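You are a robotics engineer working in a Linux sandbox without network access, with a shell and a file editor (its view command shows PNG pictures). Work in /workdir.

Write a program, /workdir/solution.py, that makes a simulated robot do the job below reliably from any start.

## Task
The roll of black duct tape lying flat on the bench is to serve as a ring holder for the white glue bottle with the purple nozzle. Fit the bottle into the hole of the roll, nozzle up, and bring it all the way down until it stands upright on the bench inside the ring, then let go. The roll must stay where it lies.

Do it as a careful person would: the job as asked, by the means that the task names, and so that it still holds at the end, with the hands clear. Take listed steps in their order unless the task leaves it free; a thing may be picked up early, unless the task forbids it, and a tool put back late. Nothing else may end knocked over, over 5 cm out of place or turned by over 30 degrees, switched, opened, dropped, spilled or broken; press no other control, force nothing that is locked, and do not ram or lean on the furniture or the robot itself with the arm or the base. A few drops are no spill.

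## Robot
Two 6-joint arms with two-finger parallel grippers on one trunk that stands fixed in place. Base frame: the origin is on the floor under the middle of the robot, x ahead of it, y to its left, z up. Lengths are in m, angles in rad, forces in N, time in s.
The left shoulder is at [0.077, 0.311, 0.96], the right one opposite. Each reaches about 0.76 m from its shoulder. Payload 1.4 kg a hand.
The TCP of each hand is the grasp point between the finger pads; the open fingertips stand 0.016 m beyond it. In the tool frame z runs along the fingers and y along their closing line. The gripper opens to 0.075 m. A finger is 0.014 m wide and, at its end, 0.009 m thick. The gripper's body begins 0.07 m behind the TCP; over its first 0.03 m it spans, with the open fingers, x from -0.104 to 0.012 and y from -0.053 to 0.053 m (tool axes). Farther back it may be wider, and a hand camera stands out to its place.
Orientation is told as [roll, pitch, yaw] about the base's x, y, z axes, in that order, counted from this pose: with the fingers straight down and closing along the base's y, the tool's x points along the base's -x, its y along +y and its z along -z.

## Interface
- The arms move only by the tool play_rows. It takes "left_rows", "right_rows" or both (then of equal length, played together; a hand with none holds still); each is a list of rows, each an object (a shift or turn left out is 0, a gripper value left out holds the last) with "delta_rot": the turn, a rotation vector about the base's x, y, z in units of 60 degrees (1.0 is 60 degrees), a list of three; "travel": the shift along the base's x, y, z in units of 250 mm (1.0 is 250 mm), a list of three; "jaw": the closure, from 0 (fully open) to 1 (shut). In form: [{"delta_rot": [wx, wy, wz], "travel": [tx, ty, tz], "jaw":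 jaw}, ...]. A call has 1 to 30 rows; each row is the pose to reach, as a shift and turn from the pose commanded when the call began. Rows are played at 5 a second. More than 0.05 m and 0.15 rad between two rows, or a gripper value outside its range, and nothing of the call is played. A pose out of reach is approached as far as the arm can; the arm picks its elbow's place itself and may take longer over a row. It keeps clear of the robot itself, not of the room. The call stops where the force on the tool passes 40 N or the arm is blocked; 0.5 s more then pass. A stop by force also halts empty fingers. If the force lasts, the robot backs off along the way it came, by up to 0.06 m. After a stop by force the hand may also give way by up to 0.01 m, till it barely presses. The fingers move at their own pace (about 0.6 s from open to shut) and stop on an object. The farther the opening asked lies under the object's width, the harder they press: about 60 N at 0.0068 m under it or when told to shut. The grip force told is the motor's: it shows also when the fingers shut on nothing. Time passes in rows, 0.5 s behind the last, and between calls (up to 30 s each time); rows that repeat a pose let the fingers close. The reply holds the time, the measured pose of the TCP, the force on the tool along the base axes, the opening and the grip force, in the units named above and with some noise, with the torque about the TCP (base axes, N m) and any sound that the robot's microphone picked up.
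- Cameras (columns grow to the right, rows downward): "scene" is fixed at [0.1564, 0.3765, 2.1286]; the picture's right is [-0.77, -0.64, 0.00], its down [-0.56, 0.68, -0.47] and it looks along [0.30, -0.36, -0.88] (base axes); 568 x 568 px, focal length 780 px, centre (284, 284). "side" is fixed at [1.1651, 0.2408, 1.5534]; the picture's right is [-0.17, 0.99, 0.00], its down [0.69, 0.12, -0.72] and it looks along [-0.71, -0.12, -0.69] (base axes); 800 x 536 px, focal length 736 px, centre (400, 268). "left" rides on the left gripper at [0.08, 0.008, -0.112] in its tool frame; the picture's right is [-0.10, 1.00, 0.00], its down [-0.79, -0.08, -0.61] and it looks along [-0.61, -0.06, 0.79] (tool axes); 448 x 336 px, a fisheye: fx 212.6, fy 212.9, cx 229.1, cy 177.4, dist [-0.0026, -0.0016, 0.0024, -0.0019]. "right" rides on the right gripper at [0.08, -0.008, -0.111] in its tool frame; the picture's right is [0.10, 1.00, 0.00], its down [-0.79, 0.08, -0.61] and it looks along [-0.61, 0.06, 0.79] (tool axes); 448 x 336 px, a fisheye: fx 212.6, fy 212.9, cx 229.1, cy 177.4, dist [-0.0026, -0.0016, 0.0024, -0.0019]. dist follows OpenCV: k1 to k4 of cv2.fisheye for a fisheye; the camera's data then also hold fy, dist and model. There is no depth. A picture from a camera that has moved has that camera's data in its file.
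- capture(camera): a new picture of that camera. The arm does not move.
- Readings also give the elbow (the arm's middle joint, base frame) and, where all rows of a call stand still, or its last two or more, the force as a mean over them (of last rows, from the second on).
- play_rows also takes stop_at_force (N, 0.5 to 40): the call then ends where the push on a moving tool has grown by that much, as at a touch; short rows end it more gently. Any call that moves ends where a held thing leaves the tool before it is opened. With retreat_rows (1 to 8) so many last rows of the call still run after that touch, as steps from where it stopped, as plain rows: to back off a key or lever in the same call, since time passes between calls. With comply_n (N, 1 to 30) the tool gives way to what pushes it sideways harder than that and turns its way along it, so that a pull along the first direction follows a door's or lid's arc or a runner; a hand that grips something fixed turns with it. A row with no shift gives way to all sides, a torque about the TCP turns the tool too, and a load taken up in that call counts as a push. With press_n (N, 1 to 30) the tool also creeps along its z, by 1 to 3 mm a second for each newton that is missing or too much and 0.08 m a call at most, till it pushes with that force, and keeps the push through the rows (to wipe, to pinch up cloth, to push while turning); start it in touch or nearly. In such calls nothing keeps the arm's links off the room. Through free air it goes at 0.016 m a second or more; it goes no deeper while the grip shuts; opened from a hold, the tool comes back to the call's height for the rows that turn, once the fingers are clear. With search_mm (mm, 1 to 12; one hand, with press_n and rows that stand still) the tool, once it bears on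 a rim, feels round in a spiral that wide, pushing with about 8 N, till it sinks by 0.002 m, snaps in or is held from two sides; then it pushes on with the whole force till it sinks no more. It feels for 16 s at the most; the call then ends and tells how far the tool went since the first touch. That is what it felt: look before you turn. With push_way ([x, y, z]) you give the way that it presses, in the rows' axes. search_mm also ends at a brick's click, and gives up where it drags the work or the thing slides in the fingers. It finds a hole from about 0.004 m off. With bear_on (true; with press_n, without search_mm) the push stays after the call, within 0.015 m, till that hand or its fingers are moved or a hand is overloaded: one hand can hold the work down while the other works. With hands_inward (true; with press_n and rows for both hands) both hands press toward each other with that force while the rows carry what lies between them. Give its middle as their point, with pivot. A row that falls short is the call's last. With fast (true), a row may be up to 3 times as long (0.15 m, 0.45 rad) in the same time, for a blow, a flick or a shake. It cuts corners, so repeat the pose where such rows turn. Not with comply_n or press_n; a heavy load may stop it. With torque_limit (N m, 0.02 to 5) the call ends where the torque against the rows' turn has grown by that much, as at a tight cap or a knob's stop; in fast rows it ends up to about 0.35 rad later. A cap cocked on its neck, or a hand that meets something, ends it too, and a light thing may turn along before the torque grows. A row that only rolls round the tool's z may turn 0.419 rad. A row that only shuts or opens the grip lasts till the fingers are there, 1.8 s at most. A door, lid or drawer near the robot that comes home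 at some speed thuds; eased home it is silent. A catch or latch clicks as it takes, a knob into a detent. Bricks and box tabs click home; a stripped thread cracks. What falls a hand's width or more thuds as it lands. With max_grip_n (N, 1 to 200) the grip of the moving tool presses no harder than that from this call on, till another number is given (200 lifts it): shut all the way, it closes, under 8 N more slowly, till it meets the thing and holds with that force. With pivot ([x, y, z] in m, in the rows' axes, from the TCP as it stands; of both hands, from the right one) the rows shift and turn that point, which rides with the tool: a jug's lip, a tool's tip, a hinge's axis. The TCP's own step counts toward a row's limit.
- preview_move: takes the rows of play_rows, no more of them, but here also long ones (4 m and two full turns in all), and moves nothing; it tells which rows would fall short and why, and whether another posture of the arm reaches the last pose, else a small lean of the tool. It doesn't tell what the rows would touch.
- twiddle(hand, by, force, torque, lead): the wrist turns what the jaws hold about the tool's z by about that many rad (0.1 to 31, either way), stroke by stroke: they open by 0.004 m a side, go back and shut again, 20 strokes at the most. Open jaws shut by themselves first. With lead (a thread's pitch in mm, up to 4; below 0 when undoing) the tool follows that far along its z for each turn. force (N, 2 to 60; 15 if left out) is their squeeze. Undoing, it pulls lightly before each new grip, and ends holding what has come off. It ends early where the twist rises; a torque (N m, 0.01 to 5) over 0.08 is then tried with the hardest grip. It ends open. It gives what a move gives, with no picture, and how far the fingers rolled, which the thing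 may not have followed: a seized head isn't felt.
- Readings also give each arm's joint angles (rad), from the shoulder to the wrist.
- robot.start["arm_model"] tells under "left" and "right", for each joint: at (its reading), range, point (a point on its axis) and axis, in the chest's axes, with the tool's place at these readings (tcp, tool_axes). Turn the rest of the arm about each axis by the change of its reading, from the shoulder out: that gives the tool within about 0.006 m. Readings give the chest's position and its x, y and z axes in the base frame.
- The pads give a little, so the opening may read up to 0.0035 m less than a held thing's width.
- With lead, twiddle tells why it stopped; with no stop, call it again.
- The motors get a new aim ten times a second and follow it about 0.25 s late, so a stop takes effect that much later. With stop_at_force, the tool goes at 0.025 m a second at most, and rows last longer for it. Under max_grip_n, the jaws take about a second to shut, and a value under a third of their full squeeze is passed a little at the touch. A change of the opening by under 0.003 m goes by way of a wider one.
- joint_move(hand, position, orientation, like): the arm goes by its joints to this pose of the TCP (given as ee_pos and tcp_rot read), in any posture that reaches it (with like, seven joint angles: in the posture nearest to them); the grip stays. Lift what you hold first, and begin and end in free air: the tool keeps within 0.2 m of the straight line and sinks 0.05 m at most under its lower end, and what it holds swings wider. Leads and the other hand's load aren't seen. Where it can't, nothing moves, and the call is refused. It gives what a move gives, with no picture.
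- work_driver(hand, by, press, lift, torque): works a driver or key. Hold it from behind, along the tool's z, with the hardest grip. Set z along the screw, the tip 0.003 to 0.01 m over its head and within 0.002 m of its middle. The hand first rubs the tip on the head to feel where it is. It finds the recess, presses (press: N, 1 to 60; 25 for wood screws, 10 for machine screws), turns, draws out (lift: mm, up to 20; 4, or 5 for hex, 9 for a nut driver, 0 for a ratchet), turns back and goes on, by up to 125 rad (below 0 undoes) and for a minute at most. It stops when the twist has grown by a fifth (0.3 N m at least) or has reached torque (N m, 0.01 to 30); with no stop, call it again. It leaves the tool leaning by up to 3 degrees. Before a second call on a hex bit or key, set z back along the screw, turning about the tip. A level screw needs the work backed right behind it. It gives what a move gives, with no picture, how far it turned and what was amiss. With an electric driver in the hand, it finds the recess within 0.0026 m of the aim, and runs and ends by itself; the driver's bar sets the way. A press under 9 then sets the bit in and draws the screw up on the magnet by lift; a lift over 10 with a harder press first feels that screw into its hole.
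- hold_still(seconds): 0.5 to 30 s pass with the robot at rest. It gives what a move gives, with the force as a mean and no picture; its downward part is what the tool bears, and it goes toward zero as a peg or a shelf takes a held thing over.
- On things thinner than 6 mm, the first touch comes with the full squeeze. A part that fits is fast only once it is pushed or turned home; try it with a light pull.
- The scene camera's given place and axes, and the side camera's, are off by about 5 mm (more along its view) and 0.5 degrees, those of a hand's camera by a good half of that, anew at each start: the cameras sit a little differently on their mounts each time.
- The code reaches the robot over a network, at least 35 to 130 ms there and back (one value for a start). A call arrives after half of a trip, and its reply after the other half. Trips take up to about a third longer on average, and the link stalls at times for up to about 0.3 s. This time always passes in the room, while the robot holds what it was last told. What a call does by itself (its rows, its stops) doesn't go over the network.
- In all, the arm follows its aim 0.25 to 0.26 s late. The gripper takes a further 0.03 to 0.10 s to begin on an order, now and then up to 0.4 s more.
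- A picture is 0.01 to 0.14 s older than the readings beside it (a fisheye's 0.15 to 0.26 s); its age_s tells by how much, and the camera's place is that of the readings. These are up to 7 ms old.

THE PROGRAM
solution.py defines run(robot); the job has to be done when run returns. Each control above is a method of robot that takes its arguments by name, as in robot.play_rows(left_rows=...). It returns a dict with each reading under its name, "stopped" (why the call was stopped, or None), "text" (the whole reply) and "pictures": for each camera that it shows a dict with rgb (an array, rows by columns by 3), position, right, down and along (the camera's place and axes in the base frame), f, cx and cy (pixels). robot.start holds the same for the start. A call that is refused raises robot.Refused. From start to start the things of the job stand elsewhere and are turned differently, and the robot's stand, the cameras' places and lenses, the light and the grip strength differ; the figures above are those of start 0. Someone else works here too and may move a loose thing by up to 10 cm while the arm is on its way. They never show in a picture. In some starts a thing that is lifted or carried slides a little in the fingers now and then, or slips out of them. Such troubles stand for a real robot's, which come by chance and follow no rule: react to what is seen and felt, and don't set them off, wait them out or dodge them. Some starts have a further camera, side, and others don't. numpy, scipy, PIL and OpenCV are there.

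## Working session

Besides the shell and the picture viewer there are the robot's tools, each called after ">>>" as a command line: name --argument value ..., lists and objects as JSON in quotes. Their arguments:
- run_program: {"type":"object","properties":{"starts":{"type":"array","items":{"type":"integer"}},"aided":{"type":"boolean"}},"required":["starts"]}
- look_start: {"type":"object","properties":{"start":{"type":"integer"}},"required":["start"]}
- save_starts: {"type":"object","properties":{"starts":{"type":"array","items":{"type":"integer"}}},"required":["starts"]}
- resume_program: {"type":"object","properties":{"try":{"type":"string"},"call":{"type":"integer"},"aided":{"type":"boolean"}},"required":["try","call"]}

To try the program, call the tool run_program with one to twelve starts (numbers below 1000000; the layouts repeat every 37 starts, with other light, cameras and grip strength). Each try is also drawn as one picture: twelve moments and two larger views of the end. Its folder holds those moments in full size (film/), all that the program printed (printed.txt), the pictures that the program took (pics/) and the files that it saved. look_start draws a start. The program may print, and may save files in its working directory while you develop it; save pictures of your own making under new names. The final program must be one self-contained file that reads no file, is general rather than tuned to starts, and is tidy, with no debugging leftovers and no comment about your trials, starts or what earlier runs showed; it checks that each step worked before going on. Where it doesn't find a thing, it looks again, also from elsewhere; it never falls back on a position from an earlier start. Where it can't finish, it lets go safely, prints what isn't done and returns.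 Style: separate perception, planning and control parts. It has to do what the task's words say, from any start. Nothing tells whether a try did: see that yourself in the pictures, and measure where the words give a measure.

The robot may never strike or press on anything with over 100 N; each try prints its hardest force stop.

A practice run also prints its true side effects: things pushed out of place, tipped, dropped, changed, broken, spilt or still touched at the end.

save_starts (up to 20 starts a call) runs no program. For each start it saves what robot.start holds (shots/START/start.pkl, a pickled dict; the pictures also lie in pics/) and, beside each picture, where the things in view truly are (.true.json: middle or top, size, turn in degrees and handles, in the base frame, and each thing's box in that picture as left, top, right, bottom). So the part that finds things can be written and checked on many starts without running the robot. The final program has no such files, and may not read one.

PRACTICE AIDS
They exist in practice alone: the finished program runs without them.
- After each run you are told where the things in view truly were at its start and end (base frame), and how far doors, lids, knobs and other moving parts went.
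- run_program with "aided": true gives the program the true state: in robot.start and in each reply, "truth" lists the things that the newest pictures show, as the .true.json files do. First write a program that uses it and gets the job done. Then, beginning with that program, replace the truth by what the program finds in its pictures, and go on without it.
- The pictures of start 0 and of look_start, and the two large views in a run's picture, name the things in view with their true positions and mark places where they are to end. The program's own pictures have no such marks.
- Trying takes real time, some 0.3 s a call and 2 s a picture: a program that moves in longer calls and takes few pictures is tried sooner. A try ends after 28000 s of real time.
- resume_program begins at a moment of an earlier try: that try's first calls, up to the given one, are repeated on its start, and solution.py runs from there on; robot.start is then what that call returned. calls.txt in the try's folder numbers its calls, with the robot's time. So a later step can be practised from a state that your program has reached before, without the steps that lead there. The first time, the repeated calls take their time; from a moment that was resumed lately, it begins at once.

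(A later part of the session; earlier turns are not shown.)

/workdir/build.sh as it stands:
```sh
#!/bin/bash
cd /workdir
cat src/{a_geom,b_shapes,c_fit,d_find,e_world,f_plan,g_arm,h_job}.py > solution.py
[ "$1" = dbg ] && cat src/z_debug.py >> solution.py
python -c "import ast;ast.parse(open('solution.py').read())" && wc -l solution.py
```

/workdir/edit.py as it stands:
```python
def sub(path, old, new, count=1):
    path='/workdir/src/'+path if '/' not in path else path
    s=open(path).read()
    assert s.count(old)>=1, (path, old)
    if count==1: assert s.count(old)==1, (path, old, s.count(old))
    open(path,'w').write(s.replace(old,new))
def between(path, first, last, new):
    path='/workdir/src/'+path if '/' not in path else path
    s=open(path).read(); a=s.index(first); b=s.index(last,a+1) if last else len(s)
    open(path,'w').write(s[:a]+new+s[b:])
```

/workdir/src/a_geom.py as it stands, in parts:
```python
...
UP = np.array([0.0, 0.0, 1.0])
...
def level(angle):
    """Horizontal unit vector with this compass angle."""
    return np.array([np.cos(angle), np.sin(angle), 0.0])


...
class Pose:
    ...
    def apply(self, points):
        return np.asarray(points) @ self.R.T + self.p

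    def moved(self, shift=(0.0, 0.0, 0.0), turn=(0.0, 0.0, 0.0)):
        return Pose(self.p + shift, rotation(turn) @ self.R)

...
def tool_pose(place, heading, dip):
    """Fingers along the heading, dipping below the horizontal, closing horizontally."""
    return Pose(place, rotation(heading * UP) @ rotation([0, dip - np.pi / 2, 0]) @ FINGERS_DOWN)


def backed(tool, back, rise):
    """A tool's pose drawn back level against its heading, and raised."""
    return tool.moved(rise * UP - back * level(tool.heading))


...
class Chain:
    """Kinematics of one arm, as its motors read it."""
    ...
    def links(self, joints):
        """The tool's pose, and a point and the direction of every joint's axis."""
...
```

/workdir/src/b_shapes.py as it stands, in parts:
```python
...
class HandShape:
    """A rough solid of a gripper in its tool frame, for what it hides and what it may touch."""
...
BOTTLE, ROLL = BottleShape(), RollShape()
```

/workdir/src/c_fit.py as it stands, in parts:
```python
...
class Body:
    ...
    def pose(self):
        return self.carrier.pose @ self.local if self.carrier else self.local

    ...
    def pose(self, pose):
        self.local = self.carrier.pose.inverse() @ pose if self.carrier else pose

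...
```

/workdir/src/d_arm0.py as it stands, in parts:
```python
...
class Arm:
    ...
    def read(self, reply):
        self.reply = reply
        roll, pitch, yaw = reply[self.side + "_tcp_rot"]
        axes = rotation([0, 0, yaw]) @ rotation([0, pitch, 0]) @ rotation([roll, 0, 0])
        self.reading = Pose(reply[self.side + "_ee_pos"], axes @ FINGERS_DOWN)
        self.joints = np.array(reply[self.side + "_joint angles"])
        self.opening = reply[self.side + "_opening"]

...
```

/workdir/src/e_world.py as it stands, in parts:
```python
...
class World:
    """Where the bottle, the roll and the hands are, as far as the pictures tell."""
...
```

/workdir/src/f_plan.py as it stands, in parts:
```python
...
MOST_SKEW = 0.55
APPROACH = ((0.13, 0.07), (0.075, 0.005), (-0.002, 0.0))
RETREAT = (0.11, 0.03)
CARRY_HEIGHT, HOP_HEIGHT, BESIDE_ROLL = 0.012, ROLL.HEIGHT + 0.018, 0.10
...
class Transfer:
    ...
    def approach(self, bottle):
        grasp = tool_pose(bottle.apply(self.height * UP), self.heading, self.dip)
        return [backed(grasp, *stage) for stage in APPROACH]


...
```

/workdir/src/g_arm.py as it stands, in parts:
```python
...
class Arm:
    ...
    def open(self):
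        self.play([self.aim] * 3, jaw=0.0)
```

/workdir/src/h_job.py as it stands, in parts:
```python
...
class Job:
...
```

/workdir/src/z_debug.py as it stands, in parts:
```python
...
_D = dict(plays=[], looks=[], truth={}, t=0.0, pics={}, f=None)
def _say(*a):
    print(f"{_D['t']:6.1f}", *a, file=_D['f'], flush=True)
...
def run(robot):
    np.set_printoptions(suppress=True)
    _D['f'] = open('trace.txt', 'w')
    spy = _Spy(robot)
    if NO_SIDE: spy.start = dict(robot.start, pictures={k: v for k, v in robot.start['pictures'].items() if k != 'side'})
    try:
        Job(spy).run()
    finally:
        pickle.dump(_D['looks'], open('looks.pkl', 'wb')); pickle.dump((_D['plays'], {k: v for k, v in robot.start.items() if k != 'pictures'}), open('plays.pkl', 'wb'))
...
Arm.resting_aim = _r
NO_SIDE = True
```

>>> run_program --starts '[38,40,43,46,50,55,56,57,58,59,60,61]' --aided true

```text
start 38: the program ran to its end; ended at 60 s after 40 calls; force stops 0; side effects: none; picture: runs/015_start38/film.png
truly, at the start (base frame, m): glue bottle middle [0.749, -0.083, 0.887], turned -173.0 degrees; strand board bench top middle [1.067, -0.45, 0.791], turned -90.0 degrees; duct tape roll middle [0.627, -0.107, 0.825], turned -52.0 degrees; pliers handle middle [0.654, -0.32, 0.809], turned to 0.0 degrees (shut 0.0, open 28.0); pliers middle [0.68, -0.323, 0.808], turned -121.0 degrees; roller wheel middle [0.658, -0.439, 0.816], turned to -0.2 degrees (shut 0.0, open 360.0); seam roller middle [0.619, -0.501, 0.812], turned -122.0 degrees
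truly, at the end (base frame, m): glue bottle middle [0.631, -0.108, 0.887], turned -169.0 degrees; strand board bench top middle [1.067, -0.45, 0.791], turned -90.0 degrees; duct tape roll middle [0.627, -0.107, 0.825], turned -52.0 degrees; oil dish middle [0.205, -0.625, 0.82], turned -90.0 degrees; paint brush middle [0.36, -0.68, 0.808], turned 94.0 degrees; pencil middle [0.425, -0.655, 0.804], turned -98.0 degrees; seam roller middle [0.619, -0.501, 0.812], turned -122.0 degrees; pliers handle middle [0.654, -0.32, 0.809], turned to 0.0 degrees (shut 0.0, open 28.0); roller wheel middle [0.658, -0.439, 0.816], turned to -0.2 degrees (shut 0.0, open 360.0); beeswax block middle [0.275, -0.74, 0.811], turned -78.0 degrees
truly, parts that move: pliers handle turns from 0 (shut) to 28 (open) degrees: 0 at the start, 0 to 0 on the way, 0 at the end; roller wheel turns from 0 (shut) to 360 (open) degrees: -0.2 at the start, -0.2 to -0.2 on the way, -0.2 at the end
right h0.141 dip15 17>18
Done: the bottle stands upright on the bench inside the roll.

start 40: the program ran to its end; ended at 111 s after 78 calls; force stops 0; side effects: none; picture: runs/015_start40/film.png
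truly, at the start (base frame, m): glue bottle middle [0.631, 0.09, 0.887], turned 99.0 degrees; strand board bench top middle [1.117, -0.4, 0.791], turned -90.0 degrees; duct tape roll middle [0.679, -0.06, 0.825], turned -52.0 degrees
truly, at the end (base frame, m): glue bottle middle [0.683, -0.061, 0.887], turned 23.0 degrees; strand board bench top middle [1.117, -0.4, 0.791], turned -90.0 degrees; duct tape roll middle [0.679, -0.06, 0.825], turned -52.0 degrees; oil dish middle [0.255, -0.575, 0.82], turned -90.0 degrees; paint brush middle [0.41, -0.63, 0.808], turned 94.0 degrees; pencil middle [0.475, -0.605, 0.804], turned -98.0 degrees; beeswax block middle [0.325, -0.69, 0.811], turned -78.0 degrees; seam roller middle [0.669, -0.451, 0.812], turned -122.0 degrees
truly, parts that move: pliers handle turns from 0 (shut) to 28 (open) degrees: 0 at the start, 0 to 0 on the way, 0 at the end; roller wheel turns from 0 (shut) to 360 (open) degrees: -0.2 at the start, -0.2 to -0.2 on the way, -0.2 at the end
left h0.141 dip25 9>-51
right h0.084 dip25 33>20
Done: the bottle stands upright on the bench inside the roll.

start 43: the program ran to its end; ended at 65 s after 44 calls; force stops 0; side effects: none; picture: runs/015_start43/film.png
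truly, at the start (base frame, m): glue bottle middle [0.71, 0.019, 0.887], turned 110.0 degrees; strand board bench top middle [1.067, -0.4, 0.791], turned -90.0 degrees; duct tape roll middle [0.641, -0.101, 0.825], turned -52.0 degrees
truly, at the end (base frame, m): glue bottle middle [0.64, -0.099, 0.887], turned 121.0 degrees; strand board bench top middle [1.067, -0.4, 0.791], turned -90.0 degrees; duct tape roll middle [0.641, -0.101, 0.825], turned -52.0 degrees; oil dish middle [0.205, -0.575, 0.82], turned -90.0 degrees; paint brush middle [0.36, -0.63, 0.808], turned 94.0 degrees; pencil middle [0.425, -0.605, 0.804], turned -98.0 degrees; seam roller middle [0.619, -0.451, 0.812], turned -122.0 degrees; beeswax block middle [0.275, -0.69, 0.811], turned -78.0 degrees; roller wheel middle [0.658, -0.389, 0.816], turned to -0.2 degrees (shut 0.0, open 360.0); pliers handle middle [0.654, -0.27, 0.809], turned to 0.0 degrees (shut 0.0, open 28.0); eraser middle [0.475, -0.68, 0.806], turned -65.0 degrees
truly, parts that move: pliers handle turns from 0 (shut) to 28 (open) degrees: 0 at the start, 0 to 0 on the way, 0 at the end; roller wheel turns from 0 (shut) to 360 (open) degrees: -0.2 at the start, -0.2 to -0.2 on the way, -0.2 at the end; tape release button slides from 0 (shut) to 3 (open) mm: -0 at the start, -0 to -0 on the way, -0 at the end
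left h0.084 dip20 -43>-34
Done: the bottle stands upright on the bench inside the roll.

start 46: the program ran to its end; ended at 115 s after 78 calls; force stops 0; side effects: none; picture: runs/015_start46/film.png
truly, at the start (base frame, m): glue bottle middle [0.686, 0.209, 0.887], turned 156.0 degrees; strand board bench top middle [1.067, -0.4, 0.791], turned -90.0 degrees; duct tape roll middle [0.683, -0.109, 0.825], turned -52.0 degrees
truly, at the end (base frame, m): glue bottle middle [0.684, -0.108, 0.887], turned -167.0 degrees; strand board bench top middle [1.067, -0.4, 0.791], turned -90.0 degrees; duct tape roll middle [0.683, -0.109, 0.825], turned -52.0 degrees; oil dish middle [0.205, -0.575, 0.82], turned -90.0 degrees; paint brush middle [0.36, -0.63, 0.808], turned 94.0 degrees; pencil middle [0.425, -0.605, 0.804], turned -98.0 degrees; beeswax block middle [0.275, -0.69, 0.811], turned -78.0 degrees; seam roller middle [0.619, -0.451, 0.812], turned -122.0 degrees; roller wheel middle [0.658, -0.389, 0.816], turned to -0.2 degrees (shut 0.0, open 360.0); eraser middle [0.475, -0.68, 0.806], turned -65.0 degrees; pliers handle middle [0.654, -0.27, 0.809], turned to 0.0 degrees (shut 0.0, open 28.0)
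truly, parts that move: pliers handle turns from 0 (shut) to 28 (open) degrees: 0 at the start, 0 to 0 on the way, 0 at the end; roller wheel turns from 0 (shut) to 360 (open) degrees: -0.2 at the start, -0.2 to -0.2 on the way, -0.2 at the end; tape release button slides from 0 (shut) to 3 (open) mm: -0 at the start, -0 to -0 on the way, -0 at the end; measuring tape slides from 0 (shut) to 50 (open) mm: 44 at the start, 44 to 50 on the way, 50 at the end
left h0.141 dip15 -47>-5
right h0.084 dip20 25>18
Done: the bottle stands upright on the bench inside the roll.

start 50: the program ran to its end; ended at 108 s after 78 calls; force stops 0; side effects: none; picture: runs/015_start50/film.png
truly, at the start (base frame, m): glue bottle middle [0.75, 0.158, 0.887], turned -122.0 degrees; strand board bench top middle [1.117, -0.45, 0.791], turned -90.0 degrees; duct tape roll middle [0.703, -0.151, 0.825], turned -52.0 degrees
truly, at the end (base frame, m): glue bottle middle [0.703, -0.152, 0.887], turned -169.0 degrees; strand board bench top middle [1.117, -0.45, 0.791], turned -90.0 degrees; duct tape roll middle [0.703, -0.151, 0.825], turned -52.0 degrees; oil dish middle [0.255, -0.625, 0.82], turned -90.0 degrees; paint brush middle [0.41, -0.68, 0.808], turned 94.0 degrees; pencil middle [0.475, -0.655, 0.804], turned -98.0 degrees
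truly, parts that move: pliers handle turns from 0 (shut) to 28 (open) degrees: 0 at the start, 0 to 0 on the way, 0 at the end; roller wheel turns from 0 (shut) to 360 (open) degrees: -0.2 at the start, -0.2 to -0.2 on the way, -0.2 at the end; tape release button slides from 0 (shut) to 3 (open) mm: -0 at the start, -0 to -0 on the way, -0 at the end; measuring tape slides from 0 (shut) to 50 (open) mm: 44 at the start, 44 to 44 on the way, 44 at the end
left h0.141 dip5 8>-28
right h0.084 dip20 20>13
Done: the bottle stands upright on the bench inside the roll.

start 55: the program ran to its end; ended at 62 s after 43 calls; force stops 0; side effects: none; picture: runs/015_start55/film.png
truly, at the start (base frame, m): glue bottle middle [0.612, 0.143, 0.887], turned -7.0 degrees; strand board bench top middle [1.067, -0.35, 0.791], turned -90.0 degrees; duct tape roll middle [0.647, -0.029, 0.825], turned -52.0 degrees
truly, at the end (base frame, m): glue bottle middle [0.648, -0.031, 0.887], turned -31.0 degrees; strand board bench top middle [1.067, -0.35, 0.791], turned -90.0 degrees; duct tape roll middle [0.647, -0.029, 0.825], turned -52.0 degrees; oil dish middle [0.205, -0.525, 0.82], turned -90.0 degrees; paint brush middle [0.36, -0.58, 0.808], turned 94.0 degrees; pencil middle [0.425, -0.555, 0.804], turned -98.0 degrees; beeswax block middle [0.275, -0.64, 0.811], turned -78.0 degrees; seam roller middle [0.619, -0.401, 0.812], turned -122.0 degrees; eraser middle [0.475, -0.63, 0.806], turned -65.0 degrees; roller wheel middle [0.658, -0.339, 0.816], turned to -0.2 degrees (shut 0.0, open 360.0); pliers handle middle [0.654, -0.22, 0.809], turned to 0.0 degrees (shut 0.0, open 28.0)
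truly, parts that move: pliers handle turns from 0 (shut) to 28 (open) degrees: 0 at the start, 0 to 0 on the way, 0 at the end; roller wheel turns from 0 (shut) to 360 (open) degrees: -0.2 at the start, -0.2 to -0.2 on the way, -0.2 at the end; tape release button slides from 0 (shut) to 3 (open) mm: -0 at the start, -0 to -0 on the way, -0 at the end; measuring tape slides from 0 (shut) to 50 (open) mm: 44 at the start, 44 to 44 on the way, 44 at the end
left h0.084 dip25 -6>-29
Done: the bottle stands upright on the bench inside the roll.

start 56: the program ran to its end; ended at 62 s after 44 calls; force stops 0; side effects: none; picture: runs/015_start56/film.png
truly, at the start (base frame, m): glue bottle middle [0.582, 0.086, 0.887], turned -56.0 degrees; strand board bench top middle [1.067, -0.4, 0.791], turned -90.0 degrees; duct tape roll middle [0.6, -0.094, 0.825], turned -52.0 degrees; pliers handle middle [0.654, -0.27, 0.809], turned to 0.0 degrees (shut 0.0, open 28.0); pliers middle [0.68, -0.273, 0.808], turned -121.0 degrees
truly, at the end (base frame, m): glue bottle middle [0.601, -0.096, 0.887], turned -45.0 degrees; strand board bench top middle [1.067, -0.4, 0.791], turned -90.0 degrees; duct tape roll middle [0.6, -0.094, 0.825], turned -52.0 degrees; oil dish middle [0.205, -0.575, 0.82], turned -90.0 degrees; paint brush middle [0.36, -0.63, 0.808], turned 94.0 degrees; pencil middle [0.425, -0.605, 0.804], turned -98.0 degrees; seam roller middle [0.619, -0.451, 0.812], turned -122.0 degrees; beeswax block middle [0.275, -0.69, 0.811], turned -78.0 degrees; roller wheel middle [0.658, -0.389, 0.816], turned to -0.2 degrees (shut 0.0, open 360.0); pliers handle middle [0.654, -0.27, 0.809], turned to 0.0 degrees (shut 0.0, open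 28.0); eraser middle [0.475, -0.68, 0.806], turned -65.0 degrees; pliers middle [0.68, -0.273, 0.808], turned -121.0 degrees
truly, parts that move: pliers handle turns from 0 (shut) to 28 (open) degrees: 0 at the start, 0 to 0 on the way, 0 at the end; roller wheel turns from 0 (shut) to 360 (open) degrees: -0.2 at the start, -0.2 to -0.2 on the way, -0.2 at the end; tape release button slides from 0 (shut) to 3 (open) mm: -0 at the start, -0 to -0 on the way, -0 at the end
left h0.084 dip25 -43>-36
Done: the bottle stands upright on the bench inside the roll.

start 57: the program ran to its end; ended at 68 s after 45 calls; force stops 0; side effects: none; picture: runs/015_start57/film.png
truly, at the start (base frame, m): glue bottle middle [0.553, 0.118, 0.887], turned -63.0 degrees; strand board bench top middle [1.017, -0.4, 0.791], turned -90.0 degrees; duct tape roll middle [0.593, -0.067, 0.825], turned -52.0 degrees; pliers handle middle [0.604, -0.27, 0.809], turned to 0.0 degrees (shut 0.0, open 28.0)
truly, at the end (base frame, m): glue bottle middle [0.594, -0.068, 0.887], turned -44.0 degrees; strand board bench top middle [1.017, -0.4, 0.791], turned -90.0 degrees; duct tape roll middle [0.593, -0.067, 0.825], turned -52.0 degrees; pencil middle [0.375, -0.605, 0.804], turned -98.0 degrees; paint brush middle [0.31, -0.63, 0.808], turned 94.0 degrees; seam roller middle [0.569, -0.451, 0.812], turned -122.0 degrees; roller wheel middle [0.608, -0.389, 0.816], turned to -0.2 degrees (shut 0.0, open 360.0); pliers handle middle [0.604, -0.27, 0.809], turned to 0.0 degrees (shut 0.0, open 28.0); pliers middle [0.63, -0.273, 0.808], turned -121.0 degrees; eraser middle [0.425, -0.68, 0.806], turned -65.0 degrees
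truly, parts that move: pliers handle turns from 0 (shut) to 28 (open) degrees: 0 at the start, 0 to 0 on the way, 0 at the end; roller wheel turns from 0 (shut) to 360 (open) degrees: -0.2 at the start, -0.2 to -0.2 on the way, -0.2 at the end; tape release button slides from 0 (shut) to 3 (open) mm: -0 at the start, -0 to -0 on the way, -0 at the end
left h0.084 dip25 -50>-34
Done: the bottle stands upright on the bench inside the roll.

start 58: the program ran to its end; ended at 69 s after 49 calls; force stops 0; side effects: none; picture: runs/015_start58/film.png
truly, at the start (base frame, m): glue bottle middle [0.623, 0.141, 0.887], turned -156.0 degrees; strand board bench top middle [1.067, -0.4, 0.791], turned -90.0 degrees; duct tape roll middle [0.683, -0.059, 0.825], turned -52.0 degrees
truly, at the end (base frame, m): glue bottle middle [0.686, -0.057, 0.887], turned -171.0 degrees; strand board bench top middle [1.067, -0.4, 0.791], turned -90.0 degrees; duct tape roll middle [0.683, -0.059, 0.825], turned -52.0 degrees; oil dish middle [0.205, -0.575, 0.82], turned -90.0 degrees; paint brush middle [0.36, -0.63, 0.808], turned 94.0 degrees; pencil middle [0.425, -0.605, 0.804], turned -98.0 degrees; beeswax block middle [0.275, -0.69, 0.811], turned -78.0 degrees; seam roller middle [0.619, -0.451, 0.812], turned -122.0 degrees; roller wheel middle [0.658, -0.389, 0.816], turned to -0.2 degrees (shut 0.0, open 360.0); eraser middle [0.475, -0.68, 0.806], turned -65.0 degrees; pliers handle middle [0.654, -0.27, 0.809], turned to 0.0 degrees (shut 0.0, open 28.0); pliers middle [0.68, -0.273, 0.808], turned -121.0 degrees
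truly, parts that move: pliers handle turns from 0 (shut) to 28 (open) degrees: 0 at the start, 0 to 0 on the way, 0 at the end; roller wheel turns from 0 (shut) to 360 (open) degrees: -0.2 at the start, -0.2 to -0.2 on the way, -0.2 at the end
right h0.084 dip20 38>21
Done: the bottle stands upright on the bench inside the roll.

start 59: the program ran to its end; ended at 264 s after 152 calls; force stops 0; side effects: none; picture: runs/015_start59/film.png
truly, at the start (base frame, m): glue bottle middle [0.65, 0.193, 0.887], turned -91.0 degrees; strand board bench top middle [1.067, -0.4, 0.791], turned -90.0 degrees; duct tape roll middle [0.615, -0.088, 0.825], turned -52.0 degrees
truly, at the end (base frame, m): glue bottle middle [0.617, -0.088, 0.887], turned -33.0 degrees; strand board bench top middle [1.067, -0.4, 0.791], turned -90.0 degrees; duct tape roll middle [0.615, -0.088, 0.825], turned -52.0 degrees; oil dish middle [0.205, -0.575, 0.82], turned -90.0 degrees; paint brush middle [0.36, -0.63, 0.808], turned 94.0 degrees; pencil middle [0.425, -0.605, 0.804], turned -98.0 degrees; seam roller middle [0.62, -0.451, 0.812], turned -122.0 degrees; beeswax block middle [0.275, -0.69, 0.811], turned -78.0 degrees; roller wheel middle [0.659, -0.388, 0.816], turned to -0.2 degrees (shut 0.0, open 360.0); pliers handle middle [0.654, -0.27, 0.809], turned to 0.0 degrees (shut 0.0, open 28.0); eraser middle [0.475, -0.68, 0.806], turned -65.0 degrees; pliers middle [0.68, -0.273, 0.808], turned -120.0 degrees
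truly, parts that move: pliers handle turns from 0 (shut) to 28 (open) degrees: 0 at the start, 0 to 0 on the way, 0 at the end; roller wheel turns from 0 (shut) to 360 (open) degrees: -0.2 at the start, -0.2 to -0.2 on the way, -0.2 at the end; tape release button slides from 0 (shut) to 3 (open) mm: -0 at the start, -0 to -0 on the way, -0 at the end
left h0.084 dip25 -60>-35
Setback: the grip closed from 0.051 m to 0.046 m
left h0.084 dip25 -60>-35
Setback: the grip closed from 0.047 m to 0.043 m
left h0.084 dip25 -37>-35
Setback: the grip closed from 0.041 m to 0.008 m
left h0.084 dip25 -37>-35
Setback: the grip closed from 0.041 m to 0.036 m
left h0.084 dip25 -37>-35
Done: the bottle stands upright on the bench inside the roll.

start 60: the program ran to its end; ended at 66 s after 43 calls; force stops 0; side effects: none; picture: runs/015_start60/film.png
truly, at the start (base frame, m): glue bottle middle [0.68, 0.024, 0.887], turned -29.0 degrees; strand board bench top middle [1.067, -0.45, 0.791], turned -90.0 degrees; duct tape roll middle [0.655, -0.099, 0.825], turned -52.0 degrees; pliers handle middle [0.654, -0.32, 0.809], turned to 0.0 degrees (shut 0.0, open 28.0)
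truly, at the end (base frame, m): glue bottle middle [0.655, -0.1, 0.887], turned -38.0 degrees; strand board bench top middle [1.067, -0.45, 0.791], turned -90.0 degrees; duct tape roll middle [0.655, -0.099, 0.825], turned -52.0 degrees; pencil middle [0.425, -0.655, 0.804], turned -98.0 degrees; paint brush middle [0.36, -0.68, 0.808], turned 94.0 degrees; seam roller middle [0.619, -0.501, 0.812], turned -122.0 degrees; pliers handle middle [0.654, -0.32, 0.809], turned to 0.0 degrees (shut 0.0, open 28.0); roller wheel middle [0.658, -0.439, 0.816], turned to -0.2 degrees (shut 0.0, open 360.0); pliers middle [0.68, -0.323, 0.808], turned -121.0 degrees
truly, parts that move: pliers handle turns from 0 (shut) to 28 (open) degrees: 0 at the start, 0 to 0 on the way, 0 at the end; roller wheel turns from 0 (shut) to 360 (open) degrees: -0.2 at the start, -0.2 to -0.2 on the way, -0.2 at the end; tape release button slides from 0 (shut) to 3 (open) mm: -0 at the start, -0 to -0 on the way, -0 at the end
left h0.084 dip20 -24>-34
Done: the bottle stands upright on the bench inside the roll.

start 61: the program ran to its end; ended at 154 s after 98 calls; force stops 0; side effects: none; picture: runs/015_start61/film.png
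truly, at the start (base frame, m): glue bottle middle [0.653, 0.151, 0.887], turned 22.0 degrees; strand board bench top middle [1.067, -0.45, 0.791], turned -90.0 degrees; duct tape roll middle [0.653, -0.15, 0.825], turned -52.0 degrees
truly, at the end (base frame, m): glue bottle middle [0.653, -0.151, 0.887], turned 11.0 degrees; strand board bench top middle [1.067, -0.45, 0.791], turned -90.0 degrees; duct tape roll middle [0.653, -0.15, 0.825], turned -52.0 degrees; oil dish middle [0.205, -0.625, 0.82], turned -90.0 degrees; pencil middle [0.425, -0.655, 0.804], turned -98.0 degrees; paint brush middle [0.36, -0.68, 0.808], turned 94.0 degrees; seam roller middle [0.619, -0.501, 0.812], turned -122.0 degrees; pliers handle middle [0.654, -0.32, 0.809], turned to 0.0 degrees (shut 0.0, open 28.0); roller wheel middle [0.658, -0.439, 0.816], turned to -0.2 degrees (shut 0.0, open 360.0); pliers middle [0.68, -0.323, 0.808], turned -121.0 degrees; beeswax block middle [0.275, -0.74, 0.811], turned -78.0 degrees
truly, parts that move: pliers handle turns from 0 (shut) to 28 (open) degrees: 0 at the start, 0 to 0 on the way, 0 at the end; roller wheel turns from 0 (shut) to 360 (open) degrees: -0.2 at the start, -0.2 to -0.2 on the way, -0.2 at the end; tape release button slides from 0 (shut) to 3 (open) mm: -0 at the start, -0 to -0 on the way, -0 at the end; measuring tape slides from 0 (shut) to 50 (open) mm: 44 at the start, 44 to 44 on the way, 44 at the end
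left h0.141 dip25 -23>-16
right h0.084 dip25 27>15
Setback: the grip closed from 0.041 m to 0.030 m
right h0.084 dip25 26>15
Done: the bottle stands upright on the bench inside the roll.
```

```bash
cd /workdir && python stats.py '015*'; python pl.py 015_start59 0 300 L | cut -c1-170 | awk '{print $1,$2,$3,$4,$5,$6,$(NF-10),$(NF-9),$(NF-8),$(NF-7),$(NF-6),$(NF-5)}' | head -60; grep -n "err \[" runs/014_start45/trace.txt | cut -c1-170 | head -4; grep -n "err \[" runs/014_start39/trace.txt | cut -c1-170 | head -4
```

```text
015_start38 t60 roll0 end4 tilt1 minz99 hov[2] looks10 minroll0.44 minbot0.50 err2.3 stops 0 setbacks 0 Done: th
015_start40 t110 roll0 end4 tilt2 minz99 hov[1] looks17 minroll0.36 minbot0.43 err3.8 stops 0 setbacks 0 Done: th
015_start43 t65 roll0 end2 tilt3 minz99 hov[7, 4] looks11 minroll0.45 minbot0.32 err3.2 stops 0 setbacks 0 Done: th
015_start46 t115 roll0 end1 tilt3 minz99 hov[1] looks19 minroll0.28 minbot0.39 err7.2 stops 0 setbacks 0 Done: th
015_start50 t108 roll0 end1 tilt2 minz99 hov[1] looks19 minroll0.33 minbot0.42 err2.3 stops 0 setbacks 0 Done: th
015_start55 t62 roll0 end2 tilt2 minz99 hov[3] looks10 minroll0.50 minbot0.44 err5.7 stops 0 setbacks 0 Done: th
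015_start56 t62 roll0 end2 tilt1 minz99 hov[3] looks11 minroll0.48 minbot0.47 err6.0 stops 0 setbacks 0 Done: th
015_start57 t68 roll0 end1 tilt1 minz99 hov[1] looks11 minroll0.49 minbot0.47 err7.4 stops 0 setbacks 0 Done: th
015_start58 t69 roll0 end4 tilt2 minz99 hov[3] looks12 minroll0.48 minbot0.41 err3.1 stops 0 setbacks 0 Done: th
015_start59 t264 roll0 end2 tilt3 minz99 hov[2, 3] looks33 minroll0.48 minbot0.36 err12.7 stops 1 setbacks 4 Done: th
015_start60 t66 roll0 end1 tilt2 minz99 hov[7, 6] looks11 minroll0.44 minbot0.44 err6.4 stops 0 setbacks 0 Done: th
015_start61 t154 roll0 end1 tilt4 minz99 hov[2] looks23 minroll0.32 minbot0.39 err6.4 stops 0 setbacks 1 Done: th
30.8 2.3 l n6 L3 op46 sp59 b 653 194 888 2
70.7 1.6 l n5 L3 op47 sp59 b 652 191 899 0
73.9 3.2 l n5 L3 op47 sp71 b 648 172 898 1
75.5 1.6 l n5 L3 op47 sp77 b 646 151 900 1
77.2 1.7 l n5 L3 op47 sp83 b 644 130 900 2
80.2 3.0 l n5 L3 op47 sp89 b 640 109 899 2
81.8 1.6 l n5 L3 op47 sp92 b 637 88 900 3
83.5 1.7 l n5 L3 op47 sp91 b 635 65 903 3
86.4 2.9 l n5 L3 op47 sp91 b 632 38 901 2
88.0 1.6 l n5 L3 op47 sp87 b 630 11 901 1
91.3 3.3 l n7 L3 op47 sp75 b 630 10 956 0
95.3 4.0 l n10 L3 op43 sp43 b 616 -86 945 2
102.6 7.3 l n14 L3 op43 sp82 b 627 10 957 1
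106.3 3.7 l n15 L3 op41 sp97 b 628 9 889 1
142.8 2.1 l n7 L3 op41 sp89 b 628 5 902 1
145.4 2.6 l n4 L3 op41 sp90 b 630 7 903 1
148.7 3.3 l n7 L3 op8 [0.134, 0.134] row 7 (left hand):
189.8 2.5 l n7 L3 op36 sp78 b 630 4 888 1
231.3 2.1 l n7 L3 op41 sp89 b 629 2 901 0
234.3 3.0 l n4 L3 op41 sp91 b 629 4 897 0
237.6 3.3 l n7 L3 op41 sp79 b 629 1 956 1
241.6 4.0 l n10 L3 op41 sp51 b 614 -85 944 1
244.7 3.1 l n6 L3 op41 sp57 b 614 -86 920 1
248.6 3.9 l n9 L3 op41 sp61 b 616 -87 888 1
7:  12.7 look0 0.50/211 0.54/42 0.51/98 0.56/201 off [-37.9 229.1   0. ] err [2.1 1.1 0.5] yaw -1 tilt 0.0/0  l:d1.00 8.7mm 2.0 r:d1.00 9.6mm 2.6
8:  17.6 look1 0.45/263 0.39/42 0.52/100 0.59/198 off [-37.9 229.3   0. ] err [2.1 1.3 0.5] yaw -2 tilt 0.0/0  l:d0.36 2.0mm 0.4 r:d0.10 0.0mm 0.0
9:  21.5 look2 0.35/266 0.42/40 0.52/89 0.57/205 off [-37.6 229.5  -0.2] err [2.4 1.5 0.3] yaw -2 tilt 0.0/0  l:d0.34 3.6mm 0.4 r:d0.10 0.1mm 0.1
10:  28.0 look3 0.40/245 0.42/47 0.49/81 0.57/211 off [-34.8 234.2   8.4] err [ 6.   6.9 -4.1] yaw -2 tilt 1.2/0  l:d0.32 6.5mm 1.6 r:d0.10 0.2mm 0.2
7:  14.0 look0 0.51/171 0.60/86 0.49/212 0.24/4 off [ -2.2 226.9   0.1] err [1.8 4.  0.6] yaw 2 tilt 0.0/0  l:d1.00 21.4mm 4.8 r:d1.00 9.6mm 4.3
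8:  18.8 look1 0.54/187 0.59/73 0.42/275 0.00/0 off [ -2.5 227.2   0.1] err [1.5 4.3 0.6] yaw 3 tilt 0.0/0  l:d0.10 0.2mm 0.0 r:d0.38 2.6mm 1.2
9:  22.3 look2 0.52/102 0.56/83 0.41/240 0.00/0 off [ -1.4 227.2   0.1] err [2.6 4.3 0.6] yaw 3 tilt 0.0/0  l:d0.10 0.5mm 0.1 r:d0.33 3.8mm 1.3
10:  29.1 look3 0.37/120 0.60/84 0.45/248 0.00/0 off [  2.7 228.    7.7] err [3.9 4.7 0.2] yaw 3 tilt 0.5/0  l:d0.10 0.4mm 0.1 r:d0.32 2.4mm 0.4
```

View /workdir/runs/015_start46/film.png

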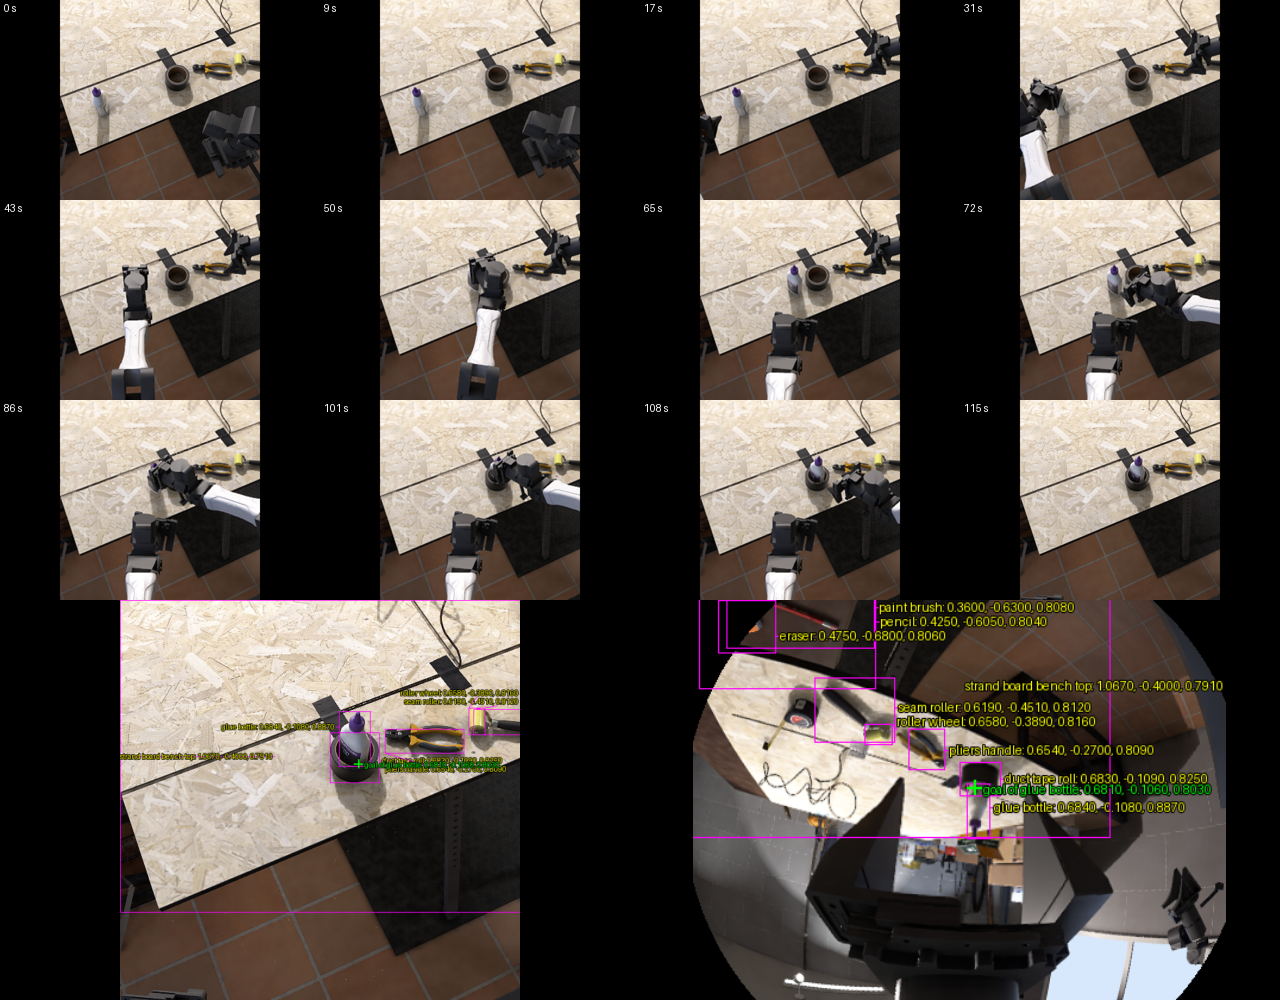

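```bash
cd /workdir && python - <<'EOF'
import pickle,numpy as np
exec(open('src/a_geom.py').read()); exec(open('src/b_shapes.py').read())
P,S=pickle.load(open('runs/015_start46/plays.pkl','rb')); C=Chain(S,'right'); best=9
for p in P:
    if p['side']!='right': continue
    for a in p['aims']:
        T,pts,_=C.links(a); c=T.apply(HandShape.BALLS[:,:3]); best=min(best,(np.linalg.norm(c-[0.673,-0.509,0.817],axis=1)-HandShape.BALLS[:,3]).min())
print('closest to tape measure',best)
EOF
grep "err \[" runs/014_start45/trace.txt | cut -c1-170 | sed -n 4,11p; grep "err \[" runs/015_start59/trace.txt | cut -c1-170 | sed -n 1,18p; python rep.py 014_start45:2,3,4,5
```

```text
closest to tape measure 0.2195394939517238
  28.0 look3 0.40/245 0.42/47 0.49/81 0.57/211 off [-34.8 234.2   8.4] err [ 6.   6.9 -4.1] yaw -2 tilt 1.2/0  l:d0.32 6.5mm 1.6 r:d0.10 0.2mm 0.2
  34.3 look4 0.42/252 0.59/78 0.31/69 0.56/211 off [-20.  171.6   4. ] err [ 4.8 14.1 -6.7] yaw -4 tilt 3.8/2  l:d0.49 7.6mm 4.1 r:d0.10 0.1mm 0.3
  42.0 look5 0.43/252 0.61/122 0.47/120 0.53/204 off [-17.1  94.5  17.2] err [ 1.   2.5 -0.6] yaw -2 tilt 4.3/5  l:d0.55 11.7mm 4.8 r:d0.10 0.2mm 0.1
  45.6 look6 0.43/256 0.52/265 0.53/118 0.55/206 off [-14.6  97.1  69.7] err [1.8 2.4 0.2] yaw -2 tilt 0.6/1  l:d0.32 2.1mm 0.7 r:d0.10 0.3mm 0.1
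  49.5 look7 0.41/248 0.58/204 0.46/153 0.60/155 off [-0.7 -0.8 58.6] err [-1.2 -0.5  0.1] yaw -4 tilt 1.1/1  l:d0.39 3.4mm 1.5 r:d0.10 0.3mm 0.2
  52.7 look8 0.48/204 0.50/251 0.37/123 0.56/154 off [-2.2 -0.  32.6] err [-0.7  0.7 -0.9] yaw -4 tilt 0.4/0  l:d0.18 1.1mm 0.4 r:d0.10 0.4mm 0.1
  57.5 look9 0.38/135 0.62/146 0.38/71 0.55/150 off [ 0.3 -1.9  0.1] err [-1.3  0.8 -0.4] yaw -6 tilt 0.6/1  l:d0.37 2.7mm 2.1 r:d0.10 0.2mm 0.0
  63.1 look10 0.48/148 0.69/127 0.49/116 0.59/156 off [ 1.9 -2.7  0.5] err [-0.9 -0.1  1. ] yaw -5 tilt 0.7/0  l:d0.44 6.9mm 1.6 r:d0.10 0.5mm 0.1
  15.4 look0 0.51/200 0.63/69 0.48/49 0.52/203 off [ 37.  284.4   0. ] err [2.  3.4 0.5] yaw 1 tilt 0.0/0  l:d1.00 5.8mm 1.3 r:d1.00 10.9mm 0.7
  20.1 look1 0.56/255 0.57/60 0.49/48 0.53/201 off [ 37.6 285.7   0. ] err [2.6 4.8 0.5] yaw 0 tilt 0.1/0  l:d0.38 3.3mm 0.3 r:d0.10 0.2mm 0.1
  23.9 look2 0.45/249 0.63/73 0.50/42 0.53/193 off [ 38.2 286.6   0. ] err [3.2 5.8 0.5] yaw -0 tilt 0.1/0  l:d0.35 3.6mm 0.4 r:d0.10 0.3mm 0.1
  30.8 look3 0.50/283 0.56/81 0.49/46 0.51/202 off [ 43.6 290.4  -3.9] err [ 5.6 12.7 -4.5] yaw -1 tilt 2.8/2  l:d0.36 6.8mm 1.7 r:d0.10 0.3mm 0.2
  55.1 look4 0.47/218 0.67/73 0.54/56 0.53/207 off [ 39.5 281.9   0.1] err [2.5 3.  0.6] yaw -0 tilt 0.1/0  l:d1.00 11.2mm 1.5 r:d1.00 1.5mm 0.4
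  60.3 look5 0.52/270 0.53/61 0.50/52 0.54/208 off [ 40.  283.5   0. ] err [3.  4.7 0.5] yaw -1 tilt 0.1/0  l:d0.37 2.5mm 0.2 r:d0.10 0.2mm 0.1
  64.1 look6 0.38/275 0.62/74 0.48/46 0.54/217 off [ 40.7 284.3  -0. ] err [3.7 5.6 0.5] yaw -1 tilt 0.2/0  l:d0.33 3.7mm 0.5 r:d0.10 0.4mm 0.1
  70.7 look7 0.50/249 0.61/75 0.41/44 0.54/214 off [ 43.2 288.2   7.2] err [ 5.6 10.3 -4.3] yaw -2 tilt 0.8/0  l:d0.32 5.9mm 1.1 r:d0.10 0.0mm 0.2
  77.2 look8 0.46/248 0.54/95 0.45/80 0.52/212 off [ 35.5 228.3   6.5] err [ 6.7 11.  -6. ] yaw -2 tilt 0.4/2  l:d0.39 5.6mm 1.2 r:d0.10 0.6mm 0.6
  83.5 look9 0.48/251 0.70/136 0.47/109 0.52/214 off [ 20.7 158.7  14.8] err [ 1.   1.4 -0.8] yaw 0 tilt 2.8/3  l:d0.41 10.0mm 3.4 r:d0.10 0.3mm 0.3
  88.0 look10 0.48/245 0.72/162 0.46/98 0.48/211 off [ 15.7 100.4  13.6] err [0.  0.4 0.1] yaw -1 tilt 0.8/1  l:d0.36 0.5mm 0.9 r:d0.10 0.2mm 0.1
  91.3 look11 0.52/244 0.64/274 0.57/121 0.52/209 off [15.3 99.2 68.8] err [0.1 0.8 0.3] yaw -1 tilt 0.3/0  l:d0.27 0.8mm 0.5 r:d0.10 0.1mm 0.0
  95.3 look12 0.48/259 0.59/213 0.59/165 0.57/155 off [ 0.5  4.1 56.9] err [ 0.2 -0.5 -0.6] yaw -1 tilt 1.8/2  l:d0.39 3.1mm 0.7 r:d0.10 0.3mm 0.1
 127.3 look13 0.53/205 0.67/110 0.61/139 0.49/209 off [15.  97.2 -0. ] err [1.  1.3 0.5] yaw -0 tilt 0.0/0  l:d1.00 5.8mm 1.3 r:d1.00 0.9mm 0.6
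 132.3 look14 0.54/254 0.63/101 0.59/135 0.49/212 off [15.6 98.3 -0.1] err [1.5 2.4 0.4] yaw -1 tilt 0.1/0  l:d0.38 4.8mm 2.9 r:d0.10 0.1mm 0.1
 135.8 look15 0.48/269 0.70/159 0.54/99 0.48/211 off [15.3 97.7 -0.5] err [1.2 1.7 0. ] yaw -1 tilt 0.1/0  l:d0.36 4.7mm 2.4 r:d0.10 0.2mm 0.1
 142.8 look16 0.43/246 0.71/158 0.59/108 0.50/210 off [15.8 95.7 15.5] err [1.6 1.3 0.9] yaw -1 tilt 1.2/1  l:d0.35 2.2mm 0.4 r:d0.10 0.2mm 0.1
 145.4 look17 0.44/245 0.72/164 0.60/109 0.50/210 off [17.7 95.5 16. ] err [1.5 0.7 0.5] yaw -1 tilt 0.8/1  l:d0.14 0.4mm 0.1 r:d0.10 0.2mm 0.1
```

```bash
cd /workdir && python - <<'EOF'
from edit import *
sub('f_plan.py',"APPROACH = ((0.13, 0.07), (0.075, 0.005), (-0.002, 0.0))\n","OVER_BOTTLE = BOTTLE.height + 0.025\n")
sub('f_plan.py',"""        grasp = tool_pose(bottle.apply(self.height * UP), self.heading, self.dip)
        return [backed(grasp, *stage) for stage in APPROACH]""","""        \"\"\"Three poses: well back and above the bottle's tip, just before the bottle, and round it.\"\"\"
        grasp = tool_pose(bottle.apply(self.height * UP), self.heading, self.dip)
        return [backed(grasp, 0.13, OVER_BOTTLE - self.height), backed(grasp, 0.075, 0.005), backed(grasp, -0.002, 0.0)]""")
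sub('z_debug.py',"    try:\n        Job(spy).run()","    scenario(robot)\n    try:\n        Job(spy).run()")
sub('z_debug.py',"NO_SIDE = True",'''def scenario(robot):
    rng = np.random.default_rng(int(robot.start['pictures']['scene']['rgb'].sum()))
    if SCENARIO == 'moved':
        what = rng.choice(['bottle', 'roll', 'roll']); when = rng.choice([0, 0, 1, 2] if what == 'bottle' else [0, 1, 3, 4, 5, 6, 7])
        shift = rng.uniform(0.012, 0.1) * level(rng.uniform(0, 6.28)); state = dict(done=False)
        print('SCENARIO', what, when, np.round(shift, 3))
        def fake(w):
            if not state['done']:
                state['done'] = True; b = getattr(w, what); b.pose = b.pose.moved(shift); _say('FAKE MOVE', what, shift)
        sv, lk = World.survey, World.look
        def survey(self, c):
            r = sv(self, c)
            if when == 0: fake(self)
            return r
        def look(self, s):
            if len(_D['looks']) == when: fake(self)
            return lk(self, s)
        World.survey, World.look = survey, look
SCENARIO = 'moved'
NO_SIDE = True''')
EOF
./build.sh dbg; cat t_plan.py | head -30
```

```text
1452 solution.py
from t_find import *
globals().update(load_src('a_geom','b_shapes','c_fit','d_find','e_world','f_plan'))
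from multiprocessing import Pool
class R: pass
def one(k):
    d=f'shots/{k}'; s=pickle.load(open(d+'/start.pkl','rb')); b,r=truth(d); out=f'{k:2d}'
    rob=R(); rob.start=s; W=World(rob); P=Planner(s,W); t=time.time()
    W.bottle.pose=upright([*b['centre'][:2],.8],np.radians(b['yaw'])); W.roll.pose=upright([*r['centre'][:2],.8])
    D=np.degrees
    try:
      for i in range(3):
        T=P.next_transfer(); B=W.bottle.pose; o=other(T.side)
        poses=T.approach(B)+P.carrying_poses(T,B.p)
        w=P.watch_pose(o,poses); n1=len(P.route(o,w)); W.hands[o].carrier.pose=w
        n2=len(P.route(T.side,poses[0])); W.hands[T.side].carrier.pose=poses[-1]
        out+=f' | {T.side[0]} {"body" if T.height<.1 else "cap"} dip{D(T.dip):.0f} h{D(T.heading):.0f}>{D(T.last_heading):.0f} sk{D(wrap(T.heading-B.yaw,np.pi)):.0f} c{T.cost:.1f} w({distance(w.p,W.roll.pose.p):.2f},{D(w.heading):.0f}) r{n1}{n2}'
        if P.goes_into_ring(T):
            W.bottle.pose=upright(P.beside_roll(B.p),T.last_heading); w=P.watch_pose(o,poses[4:]); n=len(P.route(o,w))
            out+=f' w({distance(w.p,W.roll.pose.p):.2f},{D(w.heading):.0f}) r{n}'; break
        out+=f' d{distance(T.place,B.p):.2f}'
        W.bottle.pose=upright(T.place,B.yaw+T.last_heading-T.heading)
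    except Setback as e: out+=' SETBACK '+str(e)
    return out+f' {time.time()-t:.0f}s'
if __name__=='__main__':
    print('\n'.join(Pool(2).map(one,range(28))))
```

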